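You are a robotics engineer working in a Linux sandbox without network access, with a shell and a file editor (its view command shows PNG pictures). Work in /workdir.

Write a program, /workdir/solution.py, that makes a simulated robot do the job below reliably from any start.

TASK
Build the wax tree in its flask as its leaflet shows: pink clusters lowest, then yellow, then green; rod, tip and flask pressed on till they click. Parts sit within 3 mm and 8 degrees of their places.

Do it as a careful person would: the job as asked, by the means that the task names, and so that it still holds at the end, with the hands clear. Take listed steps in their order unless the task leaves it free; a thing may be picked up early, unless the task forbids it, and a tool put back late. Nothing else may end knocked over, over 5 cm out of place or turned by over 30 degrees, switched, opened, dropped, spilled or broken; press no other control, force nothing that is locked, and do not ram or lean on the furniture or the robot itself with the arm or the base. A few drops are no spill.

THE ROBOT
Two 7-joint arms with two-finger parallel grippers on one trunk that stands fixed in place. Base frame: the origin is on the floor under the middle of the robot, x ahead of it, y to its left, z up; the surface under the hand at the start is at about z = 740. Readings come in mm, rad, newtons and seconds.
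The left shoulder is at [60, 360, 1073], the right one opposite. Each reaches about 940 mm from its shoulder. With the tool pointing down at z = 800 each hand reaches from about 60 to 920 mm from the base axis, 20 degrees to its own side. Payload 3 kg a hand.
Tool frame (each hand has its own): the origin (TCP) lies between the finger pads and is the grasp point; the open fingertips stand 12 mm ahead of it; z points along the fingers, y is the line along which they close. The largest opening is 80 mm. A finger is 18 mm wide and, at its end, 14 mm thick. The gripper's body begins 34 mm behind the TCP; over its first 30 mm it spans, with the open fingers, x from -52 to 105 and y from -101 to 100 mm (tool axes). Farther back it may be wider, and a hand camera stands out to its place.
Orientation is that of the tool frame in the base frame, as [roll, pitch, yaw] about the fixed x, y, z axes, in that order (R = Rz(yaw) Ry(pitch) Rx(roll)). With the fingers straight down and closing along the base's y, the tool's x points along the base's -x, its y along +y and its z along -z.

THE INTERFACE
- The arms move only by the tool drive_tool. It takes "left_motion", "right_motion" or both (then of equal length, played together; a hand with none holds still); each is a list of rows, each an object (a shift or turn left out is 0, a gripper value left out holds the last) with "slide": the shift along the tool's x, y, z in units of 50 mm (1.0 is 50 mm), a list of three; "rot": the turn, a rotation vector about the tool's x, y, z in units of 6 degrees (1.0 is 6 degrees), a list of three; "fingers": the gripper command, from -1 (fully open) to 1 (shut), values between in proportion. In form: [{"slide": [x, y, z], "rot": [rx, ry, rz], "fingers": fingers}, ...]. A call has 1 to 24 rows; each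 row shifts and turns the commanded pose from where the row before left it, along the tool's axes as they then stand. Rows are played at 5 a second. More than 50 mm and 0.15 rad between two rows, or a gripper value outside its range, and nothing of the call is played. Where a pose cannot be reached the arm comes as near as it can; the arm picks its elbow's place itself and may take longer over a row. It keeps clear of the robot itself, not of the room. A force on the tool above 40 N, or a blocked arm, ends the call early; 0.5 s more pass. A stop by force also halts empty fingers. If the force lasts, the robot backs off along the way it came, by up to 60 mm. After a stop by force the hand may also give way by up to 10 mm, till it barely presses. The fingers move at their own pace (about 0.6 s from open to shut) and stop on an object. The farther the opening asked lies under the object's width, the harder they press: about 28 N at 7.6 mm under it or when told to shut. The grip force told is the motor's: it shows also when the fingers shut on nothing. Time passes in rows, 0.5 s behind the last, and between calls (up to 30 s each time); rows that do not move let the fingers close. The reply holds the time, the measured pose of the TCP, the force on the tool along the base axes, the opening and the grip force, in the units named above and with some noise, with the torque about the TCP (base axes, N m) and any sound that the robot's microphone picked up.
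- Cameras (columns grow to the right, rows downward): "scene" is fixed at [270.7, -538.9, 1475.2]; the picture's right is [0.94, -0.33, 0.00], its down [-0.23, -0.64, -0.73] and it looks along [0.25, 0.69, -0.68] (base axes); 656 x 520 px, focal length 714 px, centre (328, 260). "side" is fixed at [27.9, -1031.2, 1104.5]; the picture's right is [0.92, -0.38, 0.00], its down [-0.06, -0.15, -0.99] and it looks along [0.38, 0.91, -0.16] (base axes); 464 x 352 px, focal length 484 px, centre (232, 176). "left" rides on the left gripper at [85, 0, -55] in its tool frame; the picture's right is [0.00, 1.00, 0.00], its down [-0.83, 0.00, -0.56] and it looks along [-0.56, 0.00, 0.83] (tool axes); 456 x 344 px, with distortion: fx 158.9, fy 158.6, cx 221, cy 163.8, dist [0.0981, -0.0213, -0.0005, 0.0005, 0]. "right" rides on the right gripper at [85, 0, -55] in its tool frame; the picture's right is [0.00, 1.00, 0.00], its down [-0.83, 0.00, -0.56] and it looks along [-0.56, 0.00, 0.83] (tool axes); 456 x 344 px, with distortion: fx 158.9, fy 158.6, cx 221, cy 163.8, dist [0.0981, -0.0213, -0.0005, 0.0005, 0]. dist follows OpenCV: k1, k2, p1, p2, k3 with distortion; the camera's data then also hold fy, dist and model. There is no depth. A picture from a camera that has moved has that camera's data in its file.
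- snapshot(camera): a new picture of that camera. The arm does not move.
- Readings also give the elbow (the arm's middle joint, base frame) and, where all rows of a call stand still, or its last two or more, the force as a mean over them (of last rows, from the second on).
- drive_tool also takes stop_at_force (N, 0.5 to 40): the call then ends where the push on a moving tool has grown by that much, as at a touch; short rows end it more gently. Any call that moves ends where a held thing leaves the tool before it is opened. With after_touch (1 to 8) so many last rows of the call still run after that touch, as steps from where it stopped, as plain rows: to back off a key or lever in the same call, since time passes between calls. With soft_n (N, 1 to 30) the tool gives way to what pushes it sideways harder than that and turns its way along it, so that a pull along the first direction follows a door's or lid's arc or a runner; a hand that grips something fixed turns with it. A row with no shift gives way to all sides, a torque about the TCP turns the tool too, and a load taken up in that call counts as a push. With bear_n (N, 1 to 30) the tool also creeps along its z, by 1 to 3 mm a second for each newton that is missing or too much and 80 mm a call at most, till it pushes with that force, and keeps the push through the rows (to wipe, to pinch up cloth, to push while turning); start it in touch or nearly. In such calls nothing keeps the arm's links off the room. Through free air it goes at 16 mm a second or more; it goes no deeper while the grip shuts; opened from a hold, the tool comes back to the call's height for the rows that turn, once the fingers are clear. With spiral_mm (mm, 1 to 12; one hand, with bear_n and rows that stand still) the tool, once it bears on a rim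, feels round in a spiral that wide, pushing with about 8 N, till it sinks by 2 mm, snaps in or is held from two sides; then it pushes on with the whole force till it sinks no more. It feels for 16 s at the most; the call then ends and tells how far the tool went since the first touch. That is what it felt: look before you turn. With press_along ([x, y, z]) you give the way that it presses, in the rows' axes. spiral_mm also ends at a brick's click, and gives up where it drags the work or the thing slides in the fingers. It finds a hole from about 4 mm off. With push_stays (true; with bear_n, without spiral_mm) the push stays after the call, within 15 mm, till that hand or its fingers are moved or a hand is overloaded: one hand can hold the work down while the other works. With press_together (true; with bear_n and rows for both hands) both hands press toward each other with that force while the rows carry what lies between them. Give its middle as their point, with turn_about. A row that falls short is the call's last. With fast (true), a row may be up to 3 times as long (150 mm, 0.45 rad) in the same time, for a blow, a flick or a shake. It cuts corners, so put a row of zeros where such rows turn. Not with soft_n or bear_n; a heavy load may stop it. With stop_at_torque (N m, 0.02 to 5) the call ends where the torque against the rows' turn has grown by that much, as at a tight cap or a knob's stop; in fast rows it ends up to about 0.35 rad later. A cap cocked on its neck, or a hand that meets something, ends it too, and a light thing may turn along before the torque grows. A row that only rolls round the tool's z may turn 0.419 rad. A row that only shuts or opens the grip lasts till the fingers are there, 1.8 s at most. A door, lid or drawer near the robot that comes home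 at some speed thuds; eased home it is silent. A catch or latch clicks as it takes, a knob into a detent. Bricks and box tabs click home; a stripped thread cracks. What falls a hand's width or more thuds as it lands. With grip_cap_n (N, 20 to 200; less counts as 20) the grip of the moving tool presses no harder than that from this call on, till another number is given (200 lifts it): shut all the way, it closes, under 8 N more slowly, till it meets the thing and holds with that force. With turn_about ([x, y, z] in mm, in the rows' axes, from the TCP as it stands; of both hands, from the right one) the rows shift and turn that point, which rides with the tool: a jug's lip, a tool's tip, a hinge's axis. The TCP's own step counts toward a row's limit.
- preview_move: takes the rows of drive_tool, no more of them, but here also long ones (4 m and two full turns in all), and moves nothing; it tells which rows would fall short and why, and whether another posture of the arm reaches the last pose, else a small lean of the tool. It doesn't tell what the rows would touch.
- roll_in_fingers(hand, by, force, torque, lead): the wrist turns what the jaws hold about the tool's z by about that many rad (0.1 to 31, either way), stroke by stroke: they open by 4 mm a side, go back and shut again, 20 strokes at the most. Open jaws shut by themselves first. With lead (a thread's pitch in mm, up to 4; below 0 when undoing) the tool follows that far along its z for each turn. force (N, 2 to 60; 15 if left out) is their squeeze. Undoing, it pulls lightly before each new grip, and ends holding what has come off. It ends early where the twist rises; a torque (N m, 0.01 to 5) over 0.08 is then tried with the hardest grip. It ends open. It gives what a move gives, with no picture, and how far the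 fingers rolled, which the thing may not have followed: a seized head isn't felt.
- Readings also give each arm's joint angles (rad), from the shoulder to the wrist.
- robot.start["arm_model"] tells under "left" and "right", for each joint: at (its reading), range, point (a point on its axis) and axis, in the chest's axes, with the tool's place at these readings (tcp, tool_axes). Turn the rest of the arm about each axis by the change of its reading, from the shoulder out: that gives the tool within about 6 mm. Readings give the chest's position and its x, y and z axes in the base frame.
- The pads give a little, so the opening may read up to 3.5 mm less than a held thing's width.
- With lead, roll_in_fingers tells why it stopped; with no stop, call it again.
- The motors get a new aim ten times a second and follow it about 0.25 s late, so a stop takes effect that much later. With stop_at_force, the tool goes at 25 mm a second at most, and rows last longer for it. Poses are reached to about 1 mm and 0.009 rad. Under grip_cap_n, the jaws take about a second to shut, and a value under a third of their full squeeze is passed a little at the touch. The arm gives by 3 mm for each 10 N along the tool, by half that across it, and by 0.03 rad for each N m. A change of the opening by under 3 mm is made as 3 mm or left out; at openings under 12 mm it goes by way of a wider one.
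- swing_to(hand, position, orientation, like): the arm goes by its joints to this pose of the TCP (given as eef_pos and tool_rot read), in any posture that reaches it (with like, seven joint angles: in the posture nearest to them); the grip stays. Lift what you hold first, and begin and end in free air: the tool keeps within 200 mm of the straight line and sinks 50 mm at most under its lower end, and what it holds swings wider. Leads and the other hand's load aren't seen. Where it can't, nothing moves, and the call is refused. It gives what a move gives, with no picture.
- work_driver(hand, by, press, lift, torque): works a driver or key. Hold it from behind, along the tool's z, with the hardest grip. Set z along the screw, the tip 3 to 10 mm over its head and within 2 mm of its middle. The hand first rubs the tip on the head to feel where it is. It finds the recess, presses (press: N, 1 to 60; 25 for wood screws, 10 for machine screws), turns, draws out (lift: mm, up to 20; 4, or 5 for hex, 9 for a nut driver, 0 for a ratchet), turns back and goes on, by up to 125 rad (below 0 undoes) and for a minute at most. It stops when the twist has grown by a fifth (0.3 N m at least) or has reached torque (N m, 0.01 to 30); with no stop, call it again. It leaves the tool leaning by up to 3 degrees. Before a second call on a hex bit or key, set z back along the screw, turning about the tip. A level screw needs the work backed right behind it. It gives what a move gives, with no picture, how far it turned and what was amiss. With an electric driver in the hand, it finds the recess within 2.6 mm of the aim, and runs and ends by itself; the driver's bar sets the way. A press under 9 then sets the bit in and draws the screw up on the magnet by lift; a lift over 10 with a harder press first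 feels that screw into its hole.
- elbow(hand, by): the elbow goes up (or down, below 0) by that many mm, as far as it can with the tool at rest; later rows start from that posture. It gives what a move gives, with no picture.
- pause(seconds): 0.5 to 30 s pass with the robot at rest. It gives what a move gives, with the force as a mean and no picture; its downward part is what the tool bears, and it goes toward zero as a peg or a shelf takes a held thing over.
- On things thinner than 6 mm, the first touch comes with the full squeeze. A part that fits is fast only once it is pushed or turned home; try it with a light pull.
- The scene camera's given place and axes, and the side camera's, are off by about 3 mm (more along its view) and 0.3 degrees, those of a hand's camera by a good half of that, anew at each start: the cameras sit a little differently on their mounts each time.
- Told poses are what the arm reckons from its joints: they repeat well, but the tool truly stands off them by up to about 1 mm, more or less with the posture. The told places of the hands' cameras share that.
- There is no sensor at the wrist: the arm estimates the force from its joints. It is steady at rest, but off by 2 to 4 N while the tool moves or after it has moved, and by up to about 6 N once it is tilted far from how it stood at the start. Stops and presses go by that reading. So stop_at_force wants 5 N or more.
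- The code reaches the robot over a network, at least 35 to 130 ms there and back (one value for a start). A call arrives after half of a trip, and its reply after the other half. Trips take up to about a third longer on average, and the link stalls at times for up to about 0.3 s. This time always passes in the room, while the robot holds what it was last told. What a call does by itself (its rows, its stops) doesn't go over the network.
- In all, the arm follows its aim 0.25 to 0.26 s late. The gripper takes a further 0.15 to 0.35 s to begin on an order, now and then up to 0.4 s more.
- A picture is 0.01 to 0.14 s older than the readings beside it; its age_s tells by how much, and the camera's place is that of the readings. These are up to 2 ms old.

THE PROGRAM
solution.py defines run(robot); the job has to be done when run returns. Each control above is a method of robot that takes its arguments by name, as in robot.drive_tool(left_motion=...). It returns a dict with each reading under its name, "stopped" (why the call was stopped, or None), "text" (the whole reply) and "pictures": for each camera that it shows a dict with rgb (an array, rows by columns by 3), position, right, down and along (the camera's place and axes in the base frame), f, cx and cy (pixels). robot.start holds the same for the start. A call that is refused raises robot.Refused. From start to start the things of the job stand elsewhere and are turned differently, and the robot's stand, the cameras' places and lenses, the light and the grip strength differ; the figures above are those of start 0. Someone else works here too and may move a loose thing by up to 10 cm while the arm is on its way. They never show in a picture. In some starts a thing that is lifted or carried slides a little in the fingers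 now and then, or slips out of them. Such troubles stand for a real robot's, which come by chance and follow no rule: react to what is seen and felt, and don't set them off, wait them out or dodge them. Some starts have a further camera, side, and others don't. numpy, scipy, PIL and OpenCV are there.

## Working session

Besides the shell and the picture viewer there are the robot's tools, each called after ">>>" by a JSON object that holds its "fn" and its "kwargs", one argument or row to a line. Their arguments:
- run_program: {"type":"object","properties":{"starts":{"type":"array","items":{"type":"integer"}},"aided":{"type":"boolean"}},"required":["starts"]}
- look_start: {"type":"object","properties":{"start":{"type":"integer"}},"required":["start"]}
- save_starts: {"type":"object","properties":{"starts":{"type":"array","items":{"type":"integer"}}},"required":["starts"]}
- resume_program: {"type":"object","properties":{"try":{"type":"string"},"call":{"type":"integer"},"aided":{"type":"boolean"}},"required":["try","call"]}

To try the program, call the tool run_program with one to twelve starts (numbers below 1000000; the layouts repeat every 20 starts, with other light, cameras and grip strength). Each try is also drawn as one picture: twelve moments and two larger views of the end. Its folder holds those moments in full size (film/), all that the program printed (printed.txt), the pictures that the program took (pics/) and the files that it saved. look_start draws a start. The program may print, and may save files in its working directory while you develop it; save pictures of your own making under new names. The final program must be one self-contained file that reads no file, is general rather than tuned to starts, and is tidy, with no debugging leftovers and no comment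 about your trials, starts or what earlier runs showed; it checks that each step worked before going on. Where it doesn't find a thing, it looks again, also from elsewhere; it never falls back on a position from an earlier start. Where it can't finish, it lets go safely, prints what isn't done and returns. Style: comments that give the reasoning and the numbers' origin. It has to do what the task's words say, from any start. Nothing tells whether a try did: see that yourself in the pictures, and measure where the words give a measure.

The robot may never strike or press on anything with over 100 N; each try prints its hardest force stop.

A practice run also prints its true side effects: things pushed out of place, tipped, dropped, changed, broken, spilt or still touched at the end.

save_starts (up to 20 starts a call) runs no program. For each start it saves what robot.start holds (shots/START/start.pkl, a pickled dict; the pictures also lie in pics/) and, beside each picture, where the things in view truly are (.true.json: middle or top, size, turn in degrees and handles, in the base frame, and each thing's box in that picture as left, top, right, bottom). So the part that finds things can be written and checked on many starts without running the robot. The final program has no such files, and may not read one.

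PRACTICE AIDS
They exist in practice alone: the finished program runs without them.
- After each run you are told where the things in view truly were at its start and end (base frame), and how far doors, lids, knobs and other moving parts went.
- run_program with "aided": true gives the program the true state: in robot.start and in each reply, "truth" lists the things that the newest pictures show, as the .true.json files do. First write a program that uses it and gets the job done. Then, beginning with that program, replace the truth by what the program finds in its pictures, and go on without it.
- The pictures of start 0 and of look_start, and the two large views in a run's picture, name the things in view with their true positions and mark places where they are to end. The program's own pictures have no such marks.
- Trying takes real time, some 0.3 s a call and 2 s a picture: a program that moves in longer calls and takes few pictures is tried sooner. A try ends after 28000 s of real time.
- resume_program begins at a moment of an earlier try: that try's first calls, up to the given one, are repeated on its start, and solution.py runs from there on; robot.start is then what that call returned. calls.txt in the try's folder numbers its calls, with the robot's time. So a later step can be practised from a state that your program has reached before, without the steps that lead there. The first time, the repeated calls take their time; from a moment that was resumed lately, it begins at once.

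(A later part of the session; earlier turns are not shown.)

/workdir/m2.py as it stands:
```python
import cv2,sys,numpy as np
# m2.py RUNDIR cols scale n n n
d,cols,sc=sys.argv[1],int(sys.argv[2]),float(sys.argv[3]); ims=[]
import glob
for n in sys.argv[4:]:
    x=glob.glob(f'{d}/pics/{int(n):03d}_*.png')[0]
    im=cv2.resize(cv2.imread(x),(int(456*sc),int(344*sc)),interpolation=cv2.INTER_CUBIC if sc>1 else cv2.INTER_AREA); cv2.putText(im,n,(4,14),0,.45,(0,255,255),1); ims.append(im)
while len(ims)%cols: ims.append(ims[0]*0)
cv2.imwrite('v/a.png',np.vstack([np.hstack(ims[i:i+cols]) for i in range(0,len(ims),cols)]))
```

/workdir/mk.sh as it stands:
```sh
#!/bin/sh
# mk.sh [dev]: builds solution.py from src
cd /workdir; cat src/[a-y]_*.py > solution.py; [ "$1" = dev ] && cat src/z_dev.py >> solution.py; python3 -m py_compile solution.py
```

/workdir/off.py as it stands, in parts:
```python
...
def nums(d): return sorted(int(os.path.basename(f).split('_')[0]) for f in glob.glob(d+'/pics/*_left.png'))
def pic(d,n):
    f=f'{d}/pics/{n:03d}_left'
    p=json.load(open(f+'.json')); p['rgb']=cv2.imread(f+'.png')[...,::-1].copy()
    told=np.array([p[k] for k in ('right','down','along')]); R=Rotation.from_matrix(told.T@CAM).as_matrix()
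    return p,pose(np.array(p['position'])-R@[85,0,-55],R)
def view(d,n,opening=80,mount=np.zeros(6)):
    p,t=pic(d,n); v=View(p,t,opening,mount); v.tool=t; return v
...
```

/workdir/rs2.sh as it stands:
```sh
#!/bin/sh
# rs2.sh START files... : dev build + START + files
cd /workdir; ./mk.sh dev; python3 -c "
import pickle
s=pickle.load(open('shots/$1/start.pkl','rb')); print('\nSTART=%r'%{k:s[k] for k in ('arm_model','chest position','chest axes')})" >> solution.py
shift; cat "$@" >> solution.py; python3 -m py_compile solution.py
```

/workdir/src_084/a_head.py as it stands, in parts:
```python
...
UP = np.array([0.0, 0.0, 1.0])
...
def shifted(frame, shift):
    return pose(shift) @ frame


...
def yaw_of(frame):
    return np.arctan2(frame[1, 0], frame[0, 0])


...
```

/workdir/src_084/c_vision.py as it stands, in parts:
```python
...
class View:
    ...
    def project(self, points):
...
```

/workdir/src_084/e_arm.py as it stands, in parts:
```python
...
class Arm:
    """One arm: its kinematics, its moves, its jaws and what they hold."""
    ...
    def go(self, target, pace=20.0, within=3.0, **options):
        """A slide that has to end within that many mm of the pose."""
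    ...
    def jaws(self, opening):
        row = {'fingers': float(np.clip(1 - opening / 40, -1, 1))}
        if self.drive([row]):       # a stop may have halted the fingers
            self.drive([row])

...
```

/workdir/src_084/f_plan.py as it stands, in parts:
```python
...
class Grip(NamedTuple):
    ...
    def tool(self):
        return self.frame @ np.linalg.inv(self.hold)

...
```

>>> {"fn": "run_program", "kwargs": {
  "starts": [1050,1051,1052,1053,1054,1055,1056,1057,1058,1059]
}}

```text
start 1050: the program ran to its end; ended at 1500 s after 971 calls; force stops 0; side effects: none; picture: runs/084_start1050/film.png
truly, at the start (base frame, mm): sprue base middle [605.0, 138.0, 748.0], turned 5.0 degrees; bead cluster middle [549.0, 221.0, 746.0], turned 110.0 degrees; bead cluster middle [451.0, 113.0, 746.0], turned -63.0 degrees; disc cluster middle [462.0, 356.0, 746.0], turned 165.0 degrees; disc cluster middle [540.0, -81.0, 746.0], turned -78.0 degrees; earring cluster middle [541.0, 44.0, 746.0], turned -155.0 degrees; earring cluster middle [338.0, 338.0, 746.0], turned 139.0 degrees; earring cluster middle [419.0, -3.0, 746.0], turned 16.0 degrees; earring cluster middle [422.0, 196.0, 746.0], turned 95.0 degrees; flask sleeve middle [514.0, -165.0, 757.0], turned 177.0 degrees; sprue rod middle [605.0, 20.0, 805.0], turned -90.0 degrees; wax tip middle [369.0, 237.0, 747.0], turned -1.0 degrees; casting flask middle [688.0, -104.0, 770.0], turned 171.0 degrees; hatch panel middle [590.0, -263.0, 786.0], turned 180.0 degrees; barrel panel middle [590.0, -305.0, 786.0], turned 0.0 degrees; barrel panel middle [590.0, -343.0, 786.0], turned 0.0 degrees
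truly, at the end (base frame, mm): sprue base middle [370.0, -128.0, 748.0], turned -24.0 degrees; bead cluster middle [371.0, -128.0, 766.0], turned 180.0 degrees; bead cluster middle [371.0, -128.0, 776.0], turned 92.0 degrees; disc cluster middle [371.0, -128.0, 787.0], turned -180.0 degrees; disc cluster middle [371.0, -128.0, 798.0], turned 90.0 degrees; earring cluster middle [370.0, -128.0, 832.0], turned 0.0 degrees; earring cluster middle [371.0, -129.0, 843.0], turned -91.0 degrees; earring cluster middle [371.0, -128.0, 821.0], turned 91.0 degrees; earring cluster middle [371.0, -128.0, 810.0], turned 179.0 degrees; flask sleeve middle [370.0, -128.0, 877.0], turned -107.0 degrees; sprue rod middle [370.0, -128.0, 802.0], turned -90.0 degrees; wax tip middle [370.0, -128.0, 857.0], turned -1.0 degrees; casting flask middle [370.0, -128.0, 809.0], turned 85.0 degrees; end plate middle [458.0, -280.0, 753.0], turned -90.0 degrees; hatch panel middle [590.0, -263.0, 786.0], turned 180.0 degrees; barrel panel middle [590.0, -305.0, 786.0], turned 0.0 degrees
Step 6 (yellow): the yellow is not where it should be.
The tree stands in its flask.

start 1051: the program ran to its end; ended at 1367 s after 890 calls; force stops 0; side effects: none; picture: runs/084_start1051/film.png
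truly, at the start (base frame, mm): sprue base middle [531.0, 119.0, 748.0], turned -96.0 degrees; bead cluster middle [384.0, 354.0, 746.0], turned 180.0 degrees; bead cluster middle [329.0, 227.0, 746.0], turned -106.0 degrees; disc cluster middle [448.0, 121.0, 746.0], turned 143.0 degrees; disc cluster middle [653.0, 9.0, 746.0], turned -169.0 degrees; earring cluster middle [480.0, -1.0, 746.0], turned 68.0 degrees; earring cluster middle [342.0, 149.0, 746.0], turned -75.0 degrees; earring cluster middle [306.0, 317.0, 746.0], turned 144.0 degrees; earring cluster middle [418.0, 247.0, 746.0], turned 52.0 degrees; flask sleeve middle [636.0, -136.0, 757.0], turned -105.0 degrees; sprue rod middle [555.0, 20.0, 805.0], turned -90.0 degrees; wax tip middle [554.0, 205.0, 747.0], turned -162.0 degrees; casting flask middle [638.0, 179.0, 770.0], turned 65.0 degrees; hatch panel middle [540.0, -263.0, 786.0], turned 180.0 degrees; barrel panel middle [540.0, -305.0, 786.0], turned 0.0 degrees; barrel panel middle [540.0, -343.0, 786.0], turned 0.0 degrees
truly, at the end (base frame, mm): sprue base middle [329.0, -90.0, 748.0], turned -110.0 degrees; bead cluster middle [329.0, -91.0, 776.0], turned 46.0 degrees; bead cluster middle [329.0, -91.0, 766.0], turned 136.0 degrees; disc cluster middle [329.0, -91.0, 787.0], turned -44.0 degrees; disc cluster middle [329.0, -90.0, 798.0], turned 47.0 degrees; earring cluster middle [329.0, -90.0, 821.0], turned -134.0 degrees; earring cluster middle [328.0, -90.0, 832.0], turned 137.0 degrees; earring cluster middle [329.0, -90.0, 843.0], turned -133.0 degrees; earring cluster middle [329.0, -90.0, 810.0], turned -43.0 degrees; flask sleeve middle [329.0, -90.0, 877.0], turned -106.0 degrees; sprue rod middle [329.0, -90.0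, 802.0], turned -89.0 degrees; wax tip middle [329.0, -90.0, 858.0], turned -161.0 degrees; casting flask middle [329.0, -90.0, 809.0], turned -165.0 degrees; end plate middle [408.0, -280.0, 753.0], turned -90.0 degrees; hatch panel middle [540.0, -263.0, 786.0], turned 180.0 degrees; barrel panel middle [540.0, -305.0, 786.0], turned 0.0 degrees
Step 12 (flask): stopped in row 4 (left hand): the held thing left the tool; the commanded pose is now the measured one.
The tree stands in its flask.

start 1052: the program ran to its end; ended at 1002 s after 680 calls; force stops 0; side effects: none; picture: runs/084_start1052/film.png
truly, at the start (base frame, mm): sprue base middle [624.0, 96.0, 748.0], turned -173.0 degrees; bead cluster middle [472.0, 226.0, 746.0], turned 40.0 degrees; bead cluster middle [511.0, 121.0, 746.0], turned 0.0 degrees; disc cluster middle [533.0, 24.0, 746.0], turned 90.0 degrees; disc cluster middle [507.0, 304.0, 746.0], turned -93.0 degrees; earring cluster middle [558.0, 250.0, 746.0], turned -106.0 degrees; earring cluster middle [623.0, 260.0, 746.0], turned -60.0 degrees; earring cluster middle [423.0, 309.0, 746.0], turned -91.0 degrees; earring cluster middle [427.0, 113.0, 746.0], turned -32.0 degrees; flask sleeve middle [441.0, -78.0, 757.0], turned -95.0 degrees; sprue rod middle [655.0, 20.0, 805.0], turned -90.0 degrees; wax tip middle [552.0, -72.0, 747.0], turned 170.0 degrees; casting flask middle [722.0, -69.0, 770.0], turned -126.0 degrees; hatch panel middle [640.0, -263.0, 786.0], turned 180.0 degrees; barrel panel middle [640.0, -305.0, 786.0], turned 0.0 degrees; wax tree leaflet middle [834.0, 230.0, 873.0], turned -92.0 degrees
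truly, at the end (base frame, mm): sprue base middle [570.0, 169.0, 748.0], turned 126.0 degrees; bead cluster middle [570.0, 169.0, 766.0], turned 45.0 degrees; bead cluster middle [570.0, 169.0, 776.0], turned -46.0 degrees; disc cluster middle [570.0, 169.0, 798.0], turned 134.0 degrees; disc cluster middle [570.0, 169.0, 787.0], turned 44.0 degrees; earring cluster middle [570.0, 169.0, 843.0], turned -45.0 degrees; earring cluster middle [570.0, 169.0, 821.0], turned 136.0 degrees; earring cluster middle [570.0, 169.0, 810.0], turned 46.0 degrees; earring cluster middle [570.0, 169.0, 832.0], turned 43.0 degrees; flask sleeve middle [570.0, 169.0, 877.0], turned -96.0 degrees; sprue rod middle [570.0, 169.0, 802.0], turned -90.0 degrees; wax tip middle [570.0, 169.0, 857.0], turned 170.0 degrees; casting flask middle [570.0, 169.0, 809.0], turned -135.0 degrees; wax tree leaflet middle [834.0, 230.0, 873.0], turned -92.0 degrees; bearing bush middle [408.0, -425.0, 748.0], turned -90.0 degrees; contact ring middle [465.0, -454.0, 746.0], turned -90.0 degrees
The tree stands in its flask.

start 1053: the program ran to its end; ended at 2914 s after 2066 calls; force stops 0; side effects: none; picture: runs/084_start1053/film.png
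truly, at the start (base frame, mm): sprue base middle [742.0, 116.0, 748.0], turned 166.0 degrees; bead cluster middle [859.0, 30.0, 746.0], turned 4.0 degrees; bead cluster middle [645.0, 445.0, 746.0], turned -44.0 degrees; disc cluster middle [611.0, 179.0, 746.0], turned 131.0 degrees; disc cluster middle [836.0, 108.0, 746.0], turned -65.0 degrees; earring cluster middle [762.0, 296.0, 746.0], turned -159.0 degrees; earring cluster middle [586.0, 325.0, 746.0], turned 63.0 degrees; earring cluster middle [680.0, 288.0, 746.0], turned 5.0 degrees; earring cluster middle [850.0, 177.0, 746.0], turned -52.0 degrees; flask sleeve middle [637.0, 44.0, 757.0], turned 88.0 degrees; sprue rod middle [755.0, 20.0, 805.0], turned -90.0 degrees; wax tip middle [617.0, 119.0, 747.0], turned -172.0 degrees; casting flask middle [591.0, -81.0, 770.0], turned -51.0 degrees; hatch panel middle [740.0, -263.0, 786.0], turned 180.0 degrees; end plate middle [608.0, -280.0, 753.0], turned -90.0 degrees; barrel panel middle [740.0, -305.0, 786.0], turned 0.0 degrees
truly, at the end (base frame, mm): sprue base middle [530.0, 129.0, 748.0], turned 166.0 degrees; bead cluster middle [530.0, 129.0, 776.0], turned -135.0 degrees; bead cluster middle [530.0, 128.0, 766.0], turned -43.0 degrees; disc cluster middle [530.0, 129.0, 787.0], turned -39.0 degrees; disc cluster middle [530.0, 129.0, 798.0], turned 76.0 degrees; earring cluster middle [530.0, 129.0, 810.0], turned -13.0 degrees; earring cluster middle [530.0, 129.0, 832.0], turned 178.0 degrees; earring cluster middle [530.0, 129.0, 821.0], turned -103.0 degrees; earring cluster middle [530.0, 129.0, 843.0], turned 114.0 degrees; flask sleeve middle [637.0, 44.0, 757.0], turned 88.0 degrees; sprue rod middle [530.0, 129.0, 802.0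], turned -90.0 degrees; wax tip middle [530.0, 129.0, 857.0], turned 129.0 degrees; casting flask middle [597.0, 511.0, 770.0], turned 82.0 degrees; bearing bush middle [508.0, -425.0, 748.0], turned -90.0 degrees; end plate middle [608.0, -280.0, 753.0], turned -90.0 degrees
Step 12 (flask): the flask is not where it should be.
Step 12 (flask): the flask is not where it should be.
Step 12 (flask): the flask is not where it should be.
Step 12 (flask): the flask is not where it should be.
Step 12 (flask): the flask is not where it should be.
Step 12 (flask): the flask is not where it should be.
Step 12 (flask): the flask is not where it should be.
Step 12 (flask): the flask is not where it should be.
Step 12 (flask): the flask is not where it should be.
Step 12 (flask): the flask is not where it should be.
Step 12 (flask): the flask is not where it should be.
Step 12 (flask): the flask is not where it should be.
Step 12 (flask): the flask is not where it should be.
Step 12 (flask): the flask is not where it should be.
Step 12 (flask): the flask is not where it should be.
Not done: flask, sleeve; the flask could not be put in its place.

start 1054: the program ran to its end; ended at 949 s after 613 calls; force stops 0; side effects: none; picture: runs/084_start1054/film.png
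truly, at the start (base frame, mm): sprue base middle [538.0, 123.0, 748.0], turned -154.0 degrees; bead cluster middle [605.0, -144.0, 746.0], turned 19.0 degrees; bead cluster middle [650.0, 357.0, 746.0], turned 83.0 degrees; disc cluster middle [486.0, 285.0, 746.0], turned 177.0 degrees; disc cluster middle [562.0, 326.0, 746.0], turned 109.0 degrees; earring cluster middle [436.0, 173.0, 746.0], turned 12.0 degrees; earring cluster middle [710.0, 260.0, 746.0], turned 63.0 degrees; earring cluster middle [641.0, 239.0, 746.0], turned -7.0 degrees; earring cluster middle [432.0, -32.0, 746.0], turned 78.0 degrees; flask sleeve middle [427.0, 54.0, 757.0], turned 33.0 degrees; sprue rod middle [655.0, 20.0, 805.0], turned -90.0 degrees; wax tip middle [536.0, 255.0, 747.0], turned 150.0 degrees; casting flask middle [739.0, 110.0, 770.0], turned -99.0 degrees; hatch panel middle [640.0, -263.0, 786.0], turned 180.0 degrees; end plate middle [508.0, -280.0, 753.0], turned -90.0 degrees; barrel panel middle [640.0, -305.0, 786.0], turned 0.0 degrees
truly, at the end (base frame, mm): sprue base middle [539.0, 123.0, 748.0], turned -154.0 degrees; bead cluster middle [538.0, 123.0, 776.0], turned 92.0 degrees; bead cluster middle [538.0, 123.0, 766.0], turned -178.0 degrees; disc cluster middle [539.0, 123.0, 798.0], turned 93.0 degrees; disc cluster middle [539.0, 123.0, 787.0], turned -177.0 degrees; earring cluster middle [539.0, 123.0, 832.0], turned 3.0 degrees; earring cluster middle [539.0, 123.0, 810.0], turned 4.0 degrees; earring cluster middle [539.0, 123.0, 821.0], turned -87.0 degrees; earring cluster middle [539.0, 123.0, 843.0], turned -90.0 degrees; flask sleeve middle [538.0, 122.0, 877.0], turned 32.0 degrees; sprue rod middle [539.0, 123.0, 802.0],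 turned -90.0 degrees; wax tip middle [539.0, 123.0, 857.0], turned 150.0 degrees; casting flask middle [539.0, 123.0, 809.0], turned -168.0 degrees; wax tree leaflet middle [898.0, 174.0, 873.0], turned -91.0 degrees; bearing bush middle [408.0, -425.0, 748.0], turned -90.0 degrees; contact ring middle [465.0, -454.0, 746.0], turned -90.0 degrees
The tree stands in its flask.

start 1055: the program ran to its end; ended at 1094 s after 738 calls; force stops 0; side effects: none; picture: runs/084_start1055/film.png
truly, at the start (base frame, mm): sprue base middle [403.0, 74.0, 748.0], turned -92.0 degrees; bead cluster middle [542.0, 192.0, 746.0], turned -41.0 degrees; bead cluster middle [522.0, 299.0, 746.0], turned 118.0 degrees; disc cluster middle [380.0, 217.0, 746.0], turned 177.0 degrees; disc cluster middle [543.0, -85.0, 746.0], turned 21.0 degrees; earring cluster middle [605.0, 313.0, 746.0], turned 47.0 degrees; earring cluster middle [559.0, 45.0, 746.0], turned -133.0 degrees; earring cluster middle [590.0, 405.0, 746.0], turned 21.0 degrees; earring cluster middle [727.0, 43.0, 746.0], turned -19.0 degrees; flask sleeve middle [621.0, -110.0, 757.0], turned 90.0 degrees; sprue rod middle [655.0, 20.0, 805.0], turned -90.0 degrees; wax tip middle [473.0, 389.0, 747.0], turned 179.0 degrees; casting flask middle [719.0, 249.0, 770.0], turned 143.0 degrees; hatch panel middle [640.0, -263.0, 786.0], turned 180.0 degrees; end plate middle [508.0, -280.0, 753.0], turned -90.0 degrees; barrel panel middle [640.0, -305.0, 786.0], turned 0.0 degrees
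truly, at the end (base frame, mm): sprue base middle [403.0, 74.0, 748.0], turned -92.0 degrees; bead cluster middle [403.0, 74.0, 776.0], turned 89.0 degrees; bead cluster middle [403.0, 74.0, 766.0], turned 179.0 degrees; disc cluster middle [403.0, 74.0, 787.0], turned -1.0 degrees; disc cluster middle [404.0, 73.0, 798.0], turned -91.0 degrees; earring cluster middle [403.0, 74.0, 832.0], turned -3.0 degrees; earring cluster middle [403.0, 74.0, 821.0], turned -93.0 degrees; earring cluster middle [403.0, 73.0, 810.0], turned 176.0 degrees; earring cluster middle [404.0, 74.0, 843.0], turned -91.0 degrees; flask sleeve middle [403.0, 73.0, 877.0], turned 119.0 degrees; sprue rod middle [403.0, 74.0, 802.0], turned -90.0 degrees; wax tip middle [403.0, 74.0, 857.0], turned 179.0 degrees; casting flask middle [403.0, 74.0, 809.0], turned -150.0 degrees; bearing bush middle [408.0, -425.0, 748.0], turned -90.0 degrees; contact ring middle [465.0, -454.0, 746.0], turned -90.0 degrees; end plate middle [508.0, -280.0, 753.0], turned -90.0 degrees
Step 8 (green): the sleeve is not where it should be.
The tree stands in its flask.

start 1056: the program ran to its end; ended at 1144 s after 773 calls; force stops 0; side effects: none; picture: runs/084_start1056/film.png
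truly, at the start (base frame, mm): sprue base middle [390.0, 143.0, 748.0], turned -13.0 degrees; bead cluster middle [754.0, 185.0, 746.0], turned 39.0 degrees; bead cluster middle [693.0, 352.0, 746.0], turned -30.0 degrees; disc cluster middle [525.0, 318.0, 746.0], turned 42.0 degrees; disc cluster middle [577.0, 111.0, 746.0], turned 162.0 degrees; earring cluster middle [490.0, 164.0, 746.0], turned -90.0 degrees; earring cluster middle [581.0, 222.0, 746.0], turned -73.0 degrees; earring cluster middle [500.0, 15.0, 746.0], turned -160.0 degrees; earring cluster middle [591.0, 39.0, 746.0], turned -9.0 degrees; flask sleeve middle [590.0, -47.0, 757.0], turned 167.0 degrees; sprue rod middle [655.0, 20.0, 805.0], turned -90.0 degrees; wax tip middle [655.0, -68.0, 747.0], turned 95.0 degrees; casting flask middle [740.0, -134.0, 770.0], turned 65.0 degrees; hatch panel middle [640.0, -263.0, 786.0], turned 180.0 degrees; barrel panel middle [640.0, -305.0, 786.0], turned 0.0 degrees; end plate middle [508.0, -280.0, 753.0], turned -90.0 degrees
truly, at the end (base frame, mm): sprue base middle [391.0, 142.0, 748.0], turned -13.0 degrees; bead cluster middle [392.0, 143.0, 766.0], turned 0.0 degrees; disc cluster middle [392.0, 142.0, 798.0], turned -92.0 degrees; earring cluster middle [392.0, 142.0, 821.0], turned 88.0 degrees; earring cluster middle [392.0, 143.0, 832.0], turned 178.0 degrees; earring cluster middle [392.0, 143.0, 843.0], turned 89.0 degrees; flask sleeve middle [391.0, 142.0, 877.0], turned 167.0 degrees; sprue rod middle [391.0, 142.0, 802.0], turned -90.0 degrees; wax tip middle [391.0, 142.0, 857.0], turned 95.0 degrees; casting flask middle [391.0, 142.0, 809.0], turned -132.0 degrees; bearing bush middle [408.0, -425.0, 748.0], turned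 -90.0 degrees; contact ring middle [465.0, -454.0, 746.0], turned -90.0 degrees; shaft spacer middle [475.0, -398.0, 751.0], turned -90.0 degrees
Step 12 (flask): stopped in row 4 (left hand): the held thing left the tool; the commanded pose is now the measured one.
The tree stands in its flask.

start 1057: the program ran to its end; ended at 1371 s after 887 calls; force stops 0; side effects: none; picture: runs/084_start1057/film.png
truly, at the start (base frame, mm): sprue base middle [347.0, 125.0, 748.0], turned 34.0 degrees; bead cluster middle [452.0, 26.0, 746.0], turned -53.0 degrees; bead cluster middle [372.0, 336.0, 746.0], turned 48.0 degrees; disc cluster middle [435.0, 162.0, 746.0], turned 70.0 degrees; disc cluster middle [638.0, 329.0, 746.0], turned -124.0 degrees; earring cluster middle [368.0, -69.0, 746.0], turned -114.0 degrees; earring cluster middle [549.0, 113.0, 746.0], turned 108.0 degrees; earring cluster middle [627.0, 81.0, 746.0], turned -15.0 degrees; earring cluster middle [527.0, 295.0, 746.0], turned 170.0 degrees; flask sleeve middle [454.0, -142.0, 757.0], turned 9.0 degrees; sprue rod middle [555.0, 20.0, 805.0], turned -90.0 degrees; wax tip middle [308.0, 241.0, 747.0], turned 17.0 degrees; casting flask middle [601.0, -121.0, 770.0], turned 168.0 degrees; hatch panel middle [540.0, -263.0, 786.0], turned 180.0 degrees; barrel panel middle [540.0, -305.0, 786.0], turned 0.0 degrees; barrel panel middle [540.0, -343.0, 786.0], turned 0.0 degrees
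truly, at the end (base frame, mm): sprue base middle [348.0, 125.0, 748.0], turned 34.0 degrees; bead cluster middle [348.0, 124.0, 766.0], turned 1.0 degrees; bead cluster middle [348.0, 125.0, 776.0], turned -89.0 degrees; disc cluster middle [348.0, 125.0, 787.0], turned -179.0 degrees; disc cluster middle [348.0, 124.0, 798.0], turned -89.0 degrees; earring cluster middle [348.0, 124.0, 821.0], turned 91.0 degrees; earring cluster middle [348.0, 124.0, 832.0], turned -179.0 degrees; earring cluster middle [348.0, 124.0, 843.0], turned 91.0 degrees; earring cluster middle [348.0, 124.0, 810.0], turned 1.0 degrees; flask sleeve middle [348.0, 124.0, 877.0], turned 69.0 degrees; sprue rod middle [348.0, 125.0, 802.0], turned -90.0 degrees; wax tip middle [348.0, 125.0, 857.0], turned 18.0 degrees; casting flask middle [348.0, 125.0, 809.0], turned 149.0 degrees; bearing bush middle [308.0, -425.0, 748.0], turned -90.0 degrees; contact ring middle [365.0, -454.0, 746.0], turned -90.0 degrees; shaft spacer middle [375.0, -398.0, 751.0], turned -90.0 degrees
Step 9 (green): the green is not where it should be.
The tree stands in its flask.

start 1058: the program ran to its end; ended at 1166 s after 742 calls; force stops 0; side effects: none; picture: runs/084_start1058/film.png
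truly, at the start (base frame, mm): sprue base middle [312.0, -61.0, 748.0], turned -13.0 degrees; bead cluster middle [287.0, 261.0, 746.0], turned -61.0 degrees; bead cluster middle [352.0, 397.0, 746.0], turned 36.0 degrees; disc cluster middle [530.0, 509.0, 746.0], turned 41.0 degrees; disc cluster middle [422.0, 229.0, 746.0], turned 92.0 degrees; earring cluster middle [547.0, 394.0, 746.0], turned -22.0 degrees; earring cluster middle [360.0, 285.0, 746.0], turned 140.0 degrees; earring cluster middle [503.0, 146.0, 746.0], turned -61.0 degrees; earring cluster middle [554.0, 293.0, 746.0], turned -136.0 degrees; flask sleeve middle [432.0, -13.0, 757.0], turned 136.0 degrees; sprue rod middle [555.0, 70.0, 805.0], turned -90.0 degrees; wax tip middle [344.0, 118.0, 747.0], turned 105.0 degrees; casting flask middle [640.0, 18.0, 770.0], turned -54.0 degrees; hatch panel middle [540.0, -213.0, 786.0], turned 180.0 degrees; barrel panel middle [540.0, -255.0, 786.0], turned 0.0 degrees; barrel panel middle [540.0, -293.0, 786.0], turned 0.0 degrees
truly, at the end (base frame, mm): sprue base middle [448.0, 350.0, 748.0], turned -14.0 degrees; bead cluster middle [448.0, 349.0, 776.0], turned 104.0 degrees; bead cluster middle [448.0, 349.0, 766.0], turned 14.0 degrees; disc cluster middle [448.0, 349.0, 787.0], turned 14.0 degrees; disc cluster middle [448.0, 350.0, 798.0], turned -77.0 degrees; earring cluster middle [448.0, 349.0, 810.0], turned 15.0 degrees; earring cluster middle [448.0, 349.0, 843.0], turned -77.0 degrees; earring cluster middle [448.0, 349.0, 832.0], turned -167.0 degrees; earring cluster middle [448.0, 349.0, 821.0], turned 106.0 degrees; flask sleeve middle [448.0, 350.0, 877.0], turned 135.0 degrees; sprue rod middle [448.0, 350.0, 802.0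], turned -91.0 degrees; wax tip middle [448.0, 350.0, 857.0], turned 104.0 degrees; casting flask middle [448.0, 350.0, 809.0], turned 49.0 degrees; contact ring middle [365.0, -404.0, 746.0], turned -90.0 degrees; bearing bush middle [308.0, -375.0, 748.0], turned -90.0 degrees; shaft spacer middle [375.0, -348.0, 751.0], turned -90.0 degrees
The tree stands in its flask.

start 1059: the program ran to its end; ended at 1363 s after 883 calls; force stops 0; side effects: none; picture: runs/084_start1059/film.png
truly, at the start (base frame, mm): sprue base middle [643.0, 397.0, 748.0], turned 40.0 degrees; bead cluster middle [655.0, -15.0, 746.0], turned -7.0 degrees; bead cluster middle [764.0, 363.0, 746.0], turned 84.0 degrees; disc cluster middle [529.0, 375.0, 746.0], turned 83.0 degrees; disc cluster middle [774.0, 120.0, 746.0], turned -144.0 degrees; earring cluster middle [572.0, 197.0, 746.0], turned 36.0 degrees; earring cluster middle [552.0, 106.0, 746.0], turned -119.0 degrees; earring cluster middle [497.0, 208.0, 746.0], turned -173.0 degrees; earring cluster middle [651.0, 206.0, 746.0], turned -160.0 degrees; flask sleeve middle [616.0, -112.0, 757.0], turned 78.0 degrees; sprue rod middle [755.0, 20.0, 805.0], turned -90.0 degrees; wax tip middle [640.0, 95.0, 747.0], turned 78.0 degrees; casting flask middle [782.0, -113.0, 770.0], turned -19.0 degrees; end plate middle [608.0, -280.0, 753.0], turned -90.0 degrees; hatch panel middle [740.0, -263.0, 786.0], turned 180.0 degrees; barrel panel middle [740.0, -305.0, 786.0], turned 0.0 degrees
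truly, at the end (base frame, mm): sprue base middle [651.0, 330.0, 748.0], turned 40.0 degrees; bead cluster middle [651.0, 330.0, 776.0], turned 90.0 degrees; bead cluster middle [651.0, 330.0, 766.0], turned 0.0 degrees; disc cluster middle [651.0, 330.0, 787.0], turned 0.0 degrees; disc cluster middle [652.0, 330.0, 798.0], turned 92.0 degrees; earring cluster middle [651.0, 330.0, 810.0], turned 3.0 degrees; earring cluster middle [651.0, 330.0, 832.0], turned -178.0 degrees; earring cluster middle [651.0, 330.0, 821.0], turned -87.0 degrees; earring cluster middle [651.0, 330.0, 843.0], turned 91.0 degrees; flask sleeve middle [652.0, 329.0, 877.0], turned 77.0 degrees; sprue rod middle [651.0, 330.0, 802.0], turned -90.0 degrees; wax tip middle [651.0, 330.0, 857.0], turned 79.0 degrees; casting flask middle [651.0, 330.0, 809.0], turned 95.0 degrees; wax tree leaflet middle [998.0, 123.0, 873.0], turned -94.0 degrees; bearing bush middle [508.0, -425.0, 748.0], turned -90.0 degrees
Step 5 (yellow): the yellow is not where it should be.
Step 12 (flask): stopped in row 5 (left hand): the held thing left the tool; the commanded pose is now the measured one.
The tree stands in its flask.
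```

```bash
cd /workdir; cmp solution.py solution_084.py; cat t53.py; python3 t53.py runs/084_start1053 560 900 | fold -w 200
```

```text
from off import *
np.set_printoptions(precision=0,suppress=True,linewidth=200)
d=sys.argv[1]
for n in nums(d):
    if int(sys.argv[2])<=n<=int(sys.argv[3]):
        p,t=pic(d,n)
        if t[2,3]<1020: print(n,t[:3,3].round().astype(int).tolist(),t[:3,2].round(1).tolist() if t[2,2]>-.99 else '',end='; ')
566 [577, 178, 842] [-0.2, -0.2, -1.0]; 586 [529, 129, 852] ; 593 [530, 132, 852] ; 599 [578, 83, 843] [-0.2, 0.2, -1.0]; 603 [852, 178, 911] [0.2, 0.2, -1.0]; 608 [851, 179, 777] [0.2, 0.2, -1.0]; 61
8 [691, 272, 912] [-0.0, 0.3, -1.0]; 627 [689, 271, 908] ; 632 [689, 272, 775] ; 641 [530, 131, 910] ; 647 [530, 131, 861] ; 656 [530, 132, 852] ; 662 [529, 129, 852] ; 668 [578, 177, 843] [-0.2, -0.2
, -1.0]; 687 [530, 131, 851] ; 694 [530, 129, 852] ; 700 [577, 177, 843] [-0.2, -0.2, -1.0]; 704 [615, 118, 909] ; 709 [617, 118, 779] ; 725 [530, 129, 911] ; 738 [529, 129, 864] ; 744 [530, 131, 863]
 ; 750 [578, 82, 842] [-0.2, 0.2, -1.0]; 754 [592, -82, 910] [-0.1, 0.2, -1.0]; 760 [592, -81, 826] [-0.1, 0.2, -1.0]; 776 [690, 251, 932] [-0.1, -0.2, -1.0]; 784 [715, 295, 912] [-0.4, -0.6, -0.7]; 7
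89 [714, 294, 828] [-0.4, -0.6, -0.7]; 809 [643, 169, 909] ; 830 [439, -1, 908] ; 833 [439, 1, 908] ; 836 [441, 1, 909] ; 858 [630, 278, 908] ; 861 [630, 280, 908] ; 864 [632, 280, 909] ; 885 [630, -1
, 908] ; 888 [630, 1, 908] ; 892 [632, 2, 908] ; 898 [529, 128, 897] ; 
```

View /workdir/runs/084_start1053/film.png

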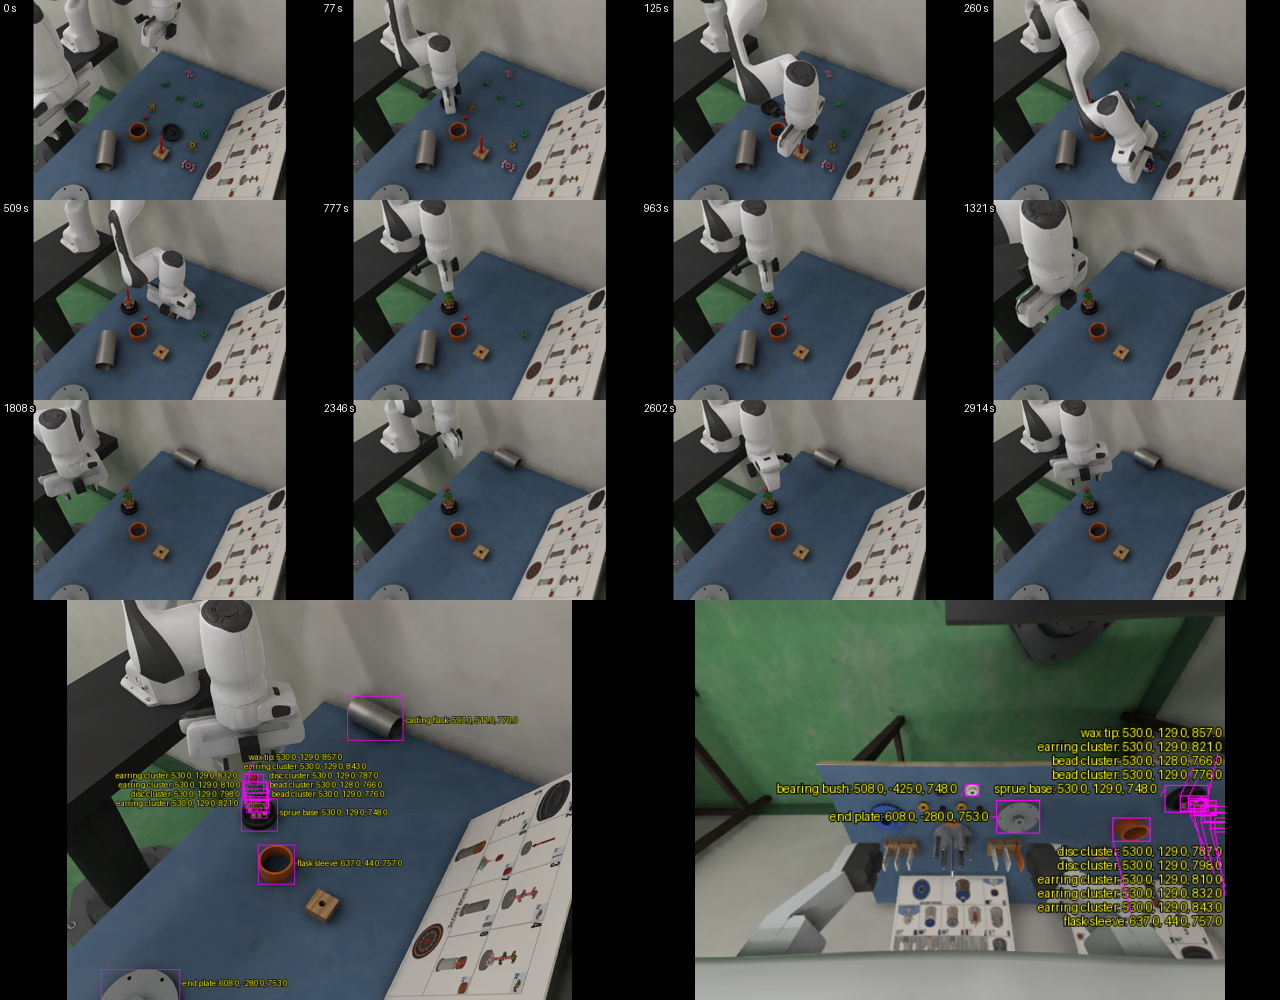

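```bash
cd /workdir && python3 m2.py runs/084_start1053 3 0.9 750 776 784 789 809 812 && sed -n 786,812p runs/084_start1053/calls.txt | tr '\n' ';'; ls runs/084_start1053/pics | grep -E '^8[0-3]' | grep png | tr '\n' ' '
```

```text
786 1196.6 s snapshot;787 1198.4 s swing_to;788 1199.4 s drive_tool;789 1199.5 s snapshot;790 1202.0 s swing_to;791 1203.1 s drive_tool;792 1203.2 s snapshot;793 1204.6 s swing_to;794 1205.6 s drive_tool;795 1205.8 s snapshot;796 1210.2 s swing_to;797 1211.2 s drive_tool;798 1211.3 s snapshot;799 1214.3 s swing_to;800 1215.3 s drive_tool;801 1215.4 s snapshot;802 1218.4 s swing_to;803 1219.4 s drive_tool;804 1219.5 s snapshot;805 1224.8 s swing_to;806 1225.8 s drive_tool;807 1225.9 s snapshot;808 1227.5 s swing_to;809 1228.5 s drive_tool;810 1228.7 s snapshot;811 1230.3 s swing_to;812 1231.3 s drive_tool;809_left.png 812_left.png 815_left.png 818_left.png 821_left.png 824_left.png 827_left.png 830_left.png 833_left.png 836_left.png 
```

View /workdir/v/a.png

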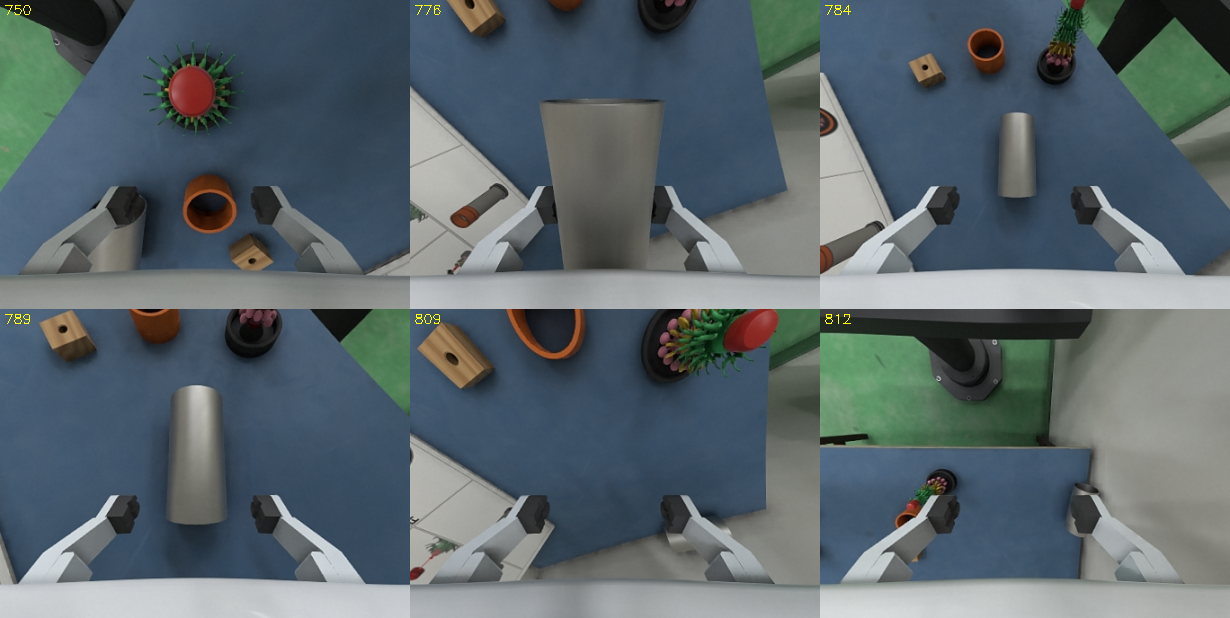

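```bash
cd /workdir && sed -n 764,786p runs/084_start1053/calls.txt | tr '\n' ';'; cat > t58.py <<'E'
from off import *
d='runs/084_start1053'; out=[]
for n in nums(d):
    if n>800:
        p,t=pic(d,n)
        if abs(t[2,3]-897)<4 and np.linalg.norm(t[:2,3]-[530,129])<6: out.append((n,round(np.degrees(yaw_of(t)))))
print(out)
y=out[0][1]; ims=[]
for n,a in out:
    if abs(a-y)<5:
        v=view(d,n); c=v.project(np.array([530,129,815.])).astype(int)
        im=v.picture['rgb'][max(c[1]-60,0):c[1]+70,c[0]-50:c[0]+50,::-1]; im=cv2.resize(im,None,fx=1.6,fy=1.6,interpolation=cv2.INTER_CUBIC)
        cv2.putText(im,str(n),(2,14),0,.5,(0,255,255)); ims.append(im)
ims=ims[:16]; ims+=[ims[0]*0]*(-len(ims)%8)
cv2.imwrite('v/a.png',np.vstack([np.hstack(ims[i:i+8]) for i in range(0,len(ims),8)]))
E
python3 t58.py
```

```text
764 1165.9 s drive_tool;765 1166.0 s snapshot;766 1168.1 s swing_to;767 1169.9 s drive_tool;768 1170.0 s snapshot;769 1174.5 s swing_to;770 1175.5 s drive_tool;771 1175.6 s snapshot;772 1178.6 s swing_to;773 1179.6 s drive_tool;774 1179.7 s snapshot;775 1182.7 s swing_to;776 1183.7 s drive_tool;777 1183.8 s snapshot;778 1188.4 s swing_to;779 1189.4 s drive_tool;780 1189.5 s snapshot;781 1191.1 s swing_to;782 1192.2 s drive_tool;783 1192.3 s snapshot;784 1194.7 s swing_to;785 1196.5 s drive_tool;786 1196.6 s snapshot;[(898, -133), (904, 137), (993, -133), (1000, 136), (1089, -133), (1095, 137), (1185, -134), (1191, 137), (1280, -133), (1286, 137), (1375, -134), (1382, 136), (1471, -134), (1477, 137), (1566, -133), (1572, 137), (1661, -133), (1667, 137), (1756, -133), (1762, 137), (1851, -134), (1857, 137), (1946, -133), (1952, 136), (2041, -133), (2047, 137), (2136, -134), (2142, 137)]
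```

View /workdir/v/a.png

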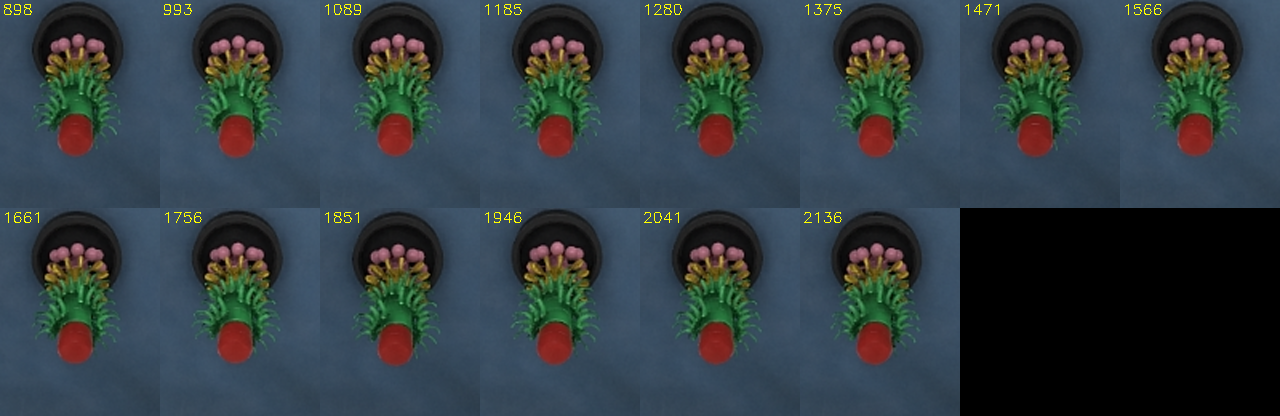

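>>> {"fn": "save_starts", "kwargs": {
  "starts": [1053]
}}

```text
shots/1053: start.pkl, pics/000_scene.true.json, pics/000_right.true.json, pics/000_left.true.json, pics/000_side.true.json
```

```bash
cd /workdir && cat > p2c.py <<'E'
import sys,glob,os
d=sys.argv[1]
N=[n for n in sorted(int(os.path.basename(f).split('_')[0]) for f in glob.glob(d+'/pics/*.png')) if n>0]
C=[l.split() for l in open(d+'/calls.txt') if 'snapshot' in l]
for n in map(int,sys.argv[2:]): print(n,C[N.index(n)])
E
python3 p2c.py runs/084_start1053 750 784 789 809 898; sed -n 738,766p runs/084_start1053/calls.txt | tr '\n' ';'
```

```text
750 ['693', '1058.8', 's', 'snapshot']
784 ['726', '1113.9', 's', 'snapshot']
789 ['731', '1121.0', 's', 'snapshot']
809 ['750', '1149.0', 's', 'snapshot']
898 ['837', '1265.9', 's', 'snapshot']
738 1132.0 s drive_tool;739 1133.4 s drive_tool;740 1134.8 s drive_tool;741 1136.2 s drive_tool;742 1137.5 s drive_tool;743 1138.7 s drive_tool;744 1140.1 s drive_tool;745 1141.3 s drive_tool;746 1144.9 s swing_to;747 1145.9 s swing_to;748 1147.8 s swing_to;749 1148.9 s drive_tool;750 1149.0 s snapshot;751 1151.6 s swing_to;752 1152.7 s drive_tool;753 1152.8 s snapshot;754 1154.5 s swing_to;755 1155.5 s drive_tool;756 1155.7 s snapshot;757 1157.5 s swing_to;758 1158.5 s drive_tool;759 1158.6 s snapshot;760 1160.4 s swing_to;761 1161.4 s drive_tool;762 1161.5 s snapshot;763 1164.1 s swing_to;764 1165.9 s drive_tool;765 1166.0 s snapshot;766 1168.1 s swing_to;
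```

```bash
cd /workdir && sed -n 728,738p runs/084_start1053/calls.txt | tr '\n' ';'; cat > e15.py <<'E'

G['all'] = 1
def _run(robot):
    arm = Arm(robot, 'left')
    def T(cam='scene'):
        r = robot.snapshot(camera=cam)
        print(round(r['time'], 1), r['left_eef_pos'], arm.tool[:3, 2].round(2).tolist(), r['left_gripper_width'], r['left_grip_force'], r['left_ft_force'])
        print('    ', [(t['centre'], t['tilt'], t['foot_top_z']) for t in r['truth'] if t['name'].startswith('casting')])
    T('left'); T()
    for _ in range(3): robot.pause(seconds=0.5); T()
def verdict(): pass
class J: room = None
G['job'] = J
E
./rs2.sh 1053 e15.py
```

```text
728 1115.8 s drive_tool;729 1116.7 s drive_tool;730 1120.9 s drive_tool;731 1121.0 s snapshot;732 1122.1 s drive_tool;733 1123.2 s drive_tool;734 1126.0 s drive_tool;735 1127.7 s drive_tool;736 1129.1 s drive_tool;737 1130.5 s drive_tool;738 1132.0 s drive_tool;
```

>>> {"fn": "resume_program", "kwargs": {
  "try": "084_start1053",
  "call": 742,
  "aided": true
}}

```text
start 1053: the program ran to its end; ended at 1138 s after 1 calls; force stops 0; side effects: wax flask is still touched; picture: runs/086_start1053/film.png
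truly, at the start (base frame, mm): sprue base middle [742.0, 116.0, 748.0], turned 166.0 degrees; bead cluster middle [859.0, 30.0, 746.0], turned 4.0 degrees; bead cluster middle [645.0, 445.0, 746.0], turned -44.0 degrees; disc cluster middle [611.0, 179.0, 746.0], turned 131.0 degrees; disc cluster middle [836.0, 108.0, 746.0], turned -65.0 degrees; earring cluster middle [762.0, 296.0, 746.0], turned -159.0 degrees; earring cluster middle [586.0, 325.0, 746.0], turned 63.0 degrees; earring cluster middle [680.0, 288.0, 746.0], turned 5.0 degrees; earring cluster middle [850.0, 177.0, 746.0], turned -52.0 degrees; flask sleeve middle [637.0, 44.0, 757.0], turned 88.0 degrees; sprue rod middle [755.0, 20.0, 805.0], turned -90.0 degrees; wax tip middle [617.0, 119.0, 747.0], turned -172.0 degrees; casting flask middle [591.0, -81.0, 770.0], turned -51.0 degrees; hatch panel middle [740.0, -263.0, 786.0], turned 180.0 degrees; end plate middle [608.0, -280.0, 753.0], turned -90.0 degrees; barrel panel middle [740.0, -305.0, 786.0], turned 0.0 degrees
truly, at the end (base frame, mm): sprue base middle [530.0, 129.0, 748.0], turned 166.0 degrees; bead cluster middle [530.0, 129.0, 776.0], turned -136.0 degrees; bead cluster middle [530.0, 129.0, 766.0], turned -43.0 degrees; disc cluster middle [530.0, 129.0, 787.0], turned -43.0 degrees; disc cluster middle [530.0, 129.0, 798.0], turned 47.0 degrees; earring cluster middle [530.0, 129.0, 810.0], turned -43.0 degrees; earring cluster middle [531.0, 129.0, 832.0], turned 137.0 degrees; earring cluster middle [531.0, 129.0, 821.0], turned -135.0 degrees; earring cluster middle [530.0, 129.0, 843.0], turned 46.0 degrees; flask sleeve middle [637.0, 44.0, 757.0], turned 88.0 degrees; sprue rod middle [530.0, 129.0, 802.0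], turned -90.0 degrees; wax tip middle [530.0, 129.0, 857.0], turned 129.0 degrees; casting flask middle [642.0, 168.0, 804.0], turned -120.0 degrees; wax tree leaflet middle [1012.0, 147.0, 873.0], turned -88.0 degrees; bearing bush middle [508.0, -425.0, 748.0], turned -90.0 degrees; hatch panel middle [740.0, -263.0, 786.0], turned 180.0 degrees
Traceback (most recent call last):
  File "solution.py", line 1884, in run
    try: _run(Spy(robot)); verdict()
         ~~~~^^^^^^^^^^^^
  File "solution.py", line 1902, in _run
    T('left'); T()
    ~^^^^^^^^
  File "solution.py", line 1900, in T
    print(round(r['time'], 1), r['left_eef_pos'], arm.tool[:3, 2].round(2).tolist(), r['left_gripper_width'], r['left_grip_force']
                ~^^^^^^^^
KeyError: 'time'

[1 0s] cpu 0
```

```bash
cd /workdir && cat > e15.py <<'E'

G['all'] = 1
def _run(robot):
    arm = Arm(robot, 'left')
    def T(cam='scene'):
        r = robot.snapshot(camera=cam)
        print(G['t'], arm.tool[:3, 3], arm.tool[:3, 2].round(2).tolist(), arm.opening, arm.squeeze, [(t['centre'], t['tilt'], t['foot_top_z']) for t in r['truth'] if t['name'].startswith('casting')])
    print(robot.start['stopped'], robot.start['left_ft_force'], arm.joints.round(2).tolist())
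    T('left'); T()
    arm.jaws(80); T('left')
    arm.go(shifted(arm.tool, 30 * UP), 10); T('left')
    for _ in range(2): robot.pause(seconds=0.5); T()
def verdict(): pass
class J: room = None
G['job'] = J
E
./rs2.sh 1053 e15.py
```

```text
(no output)
```

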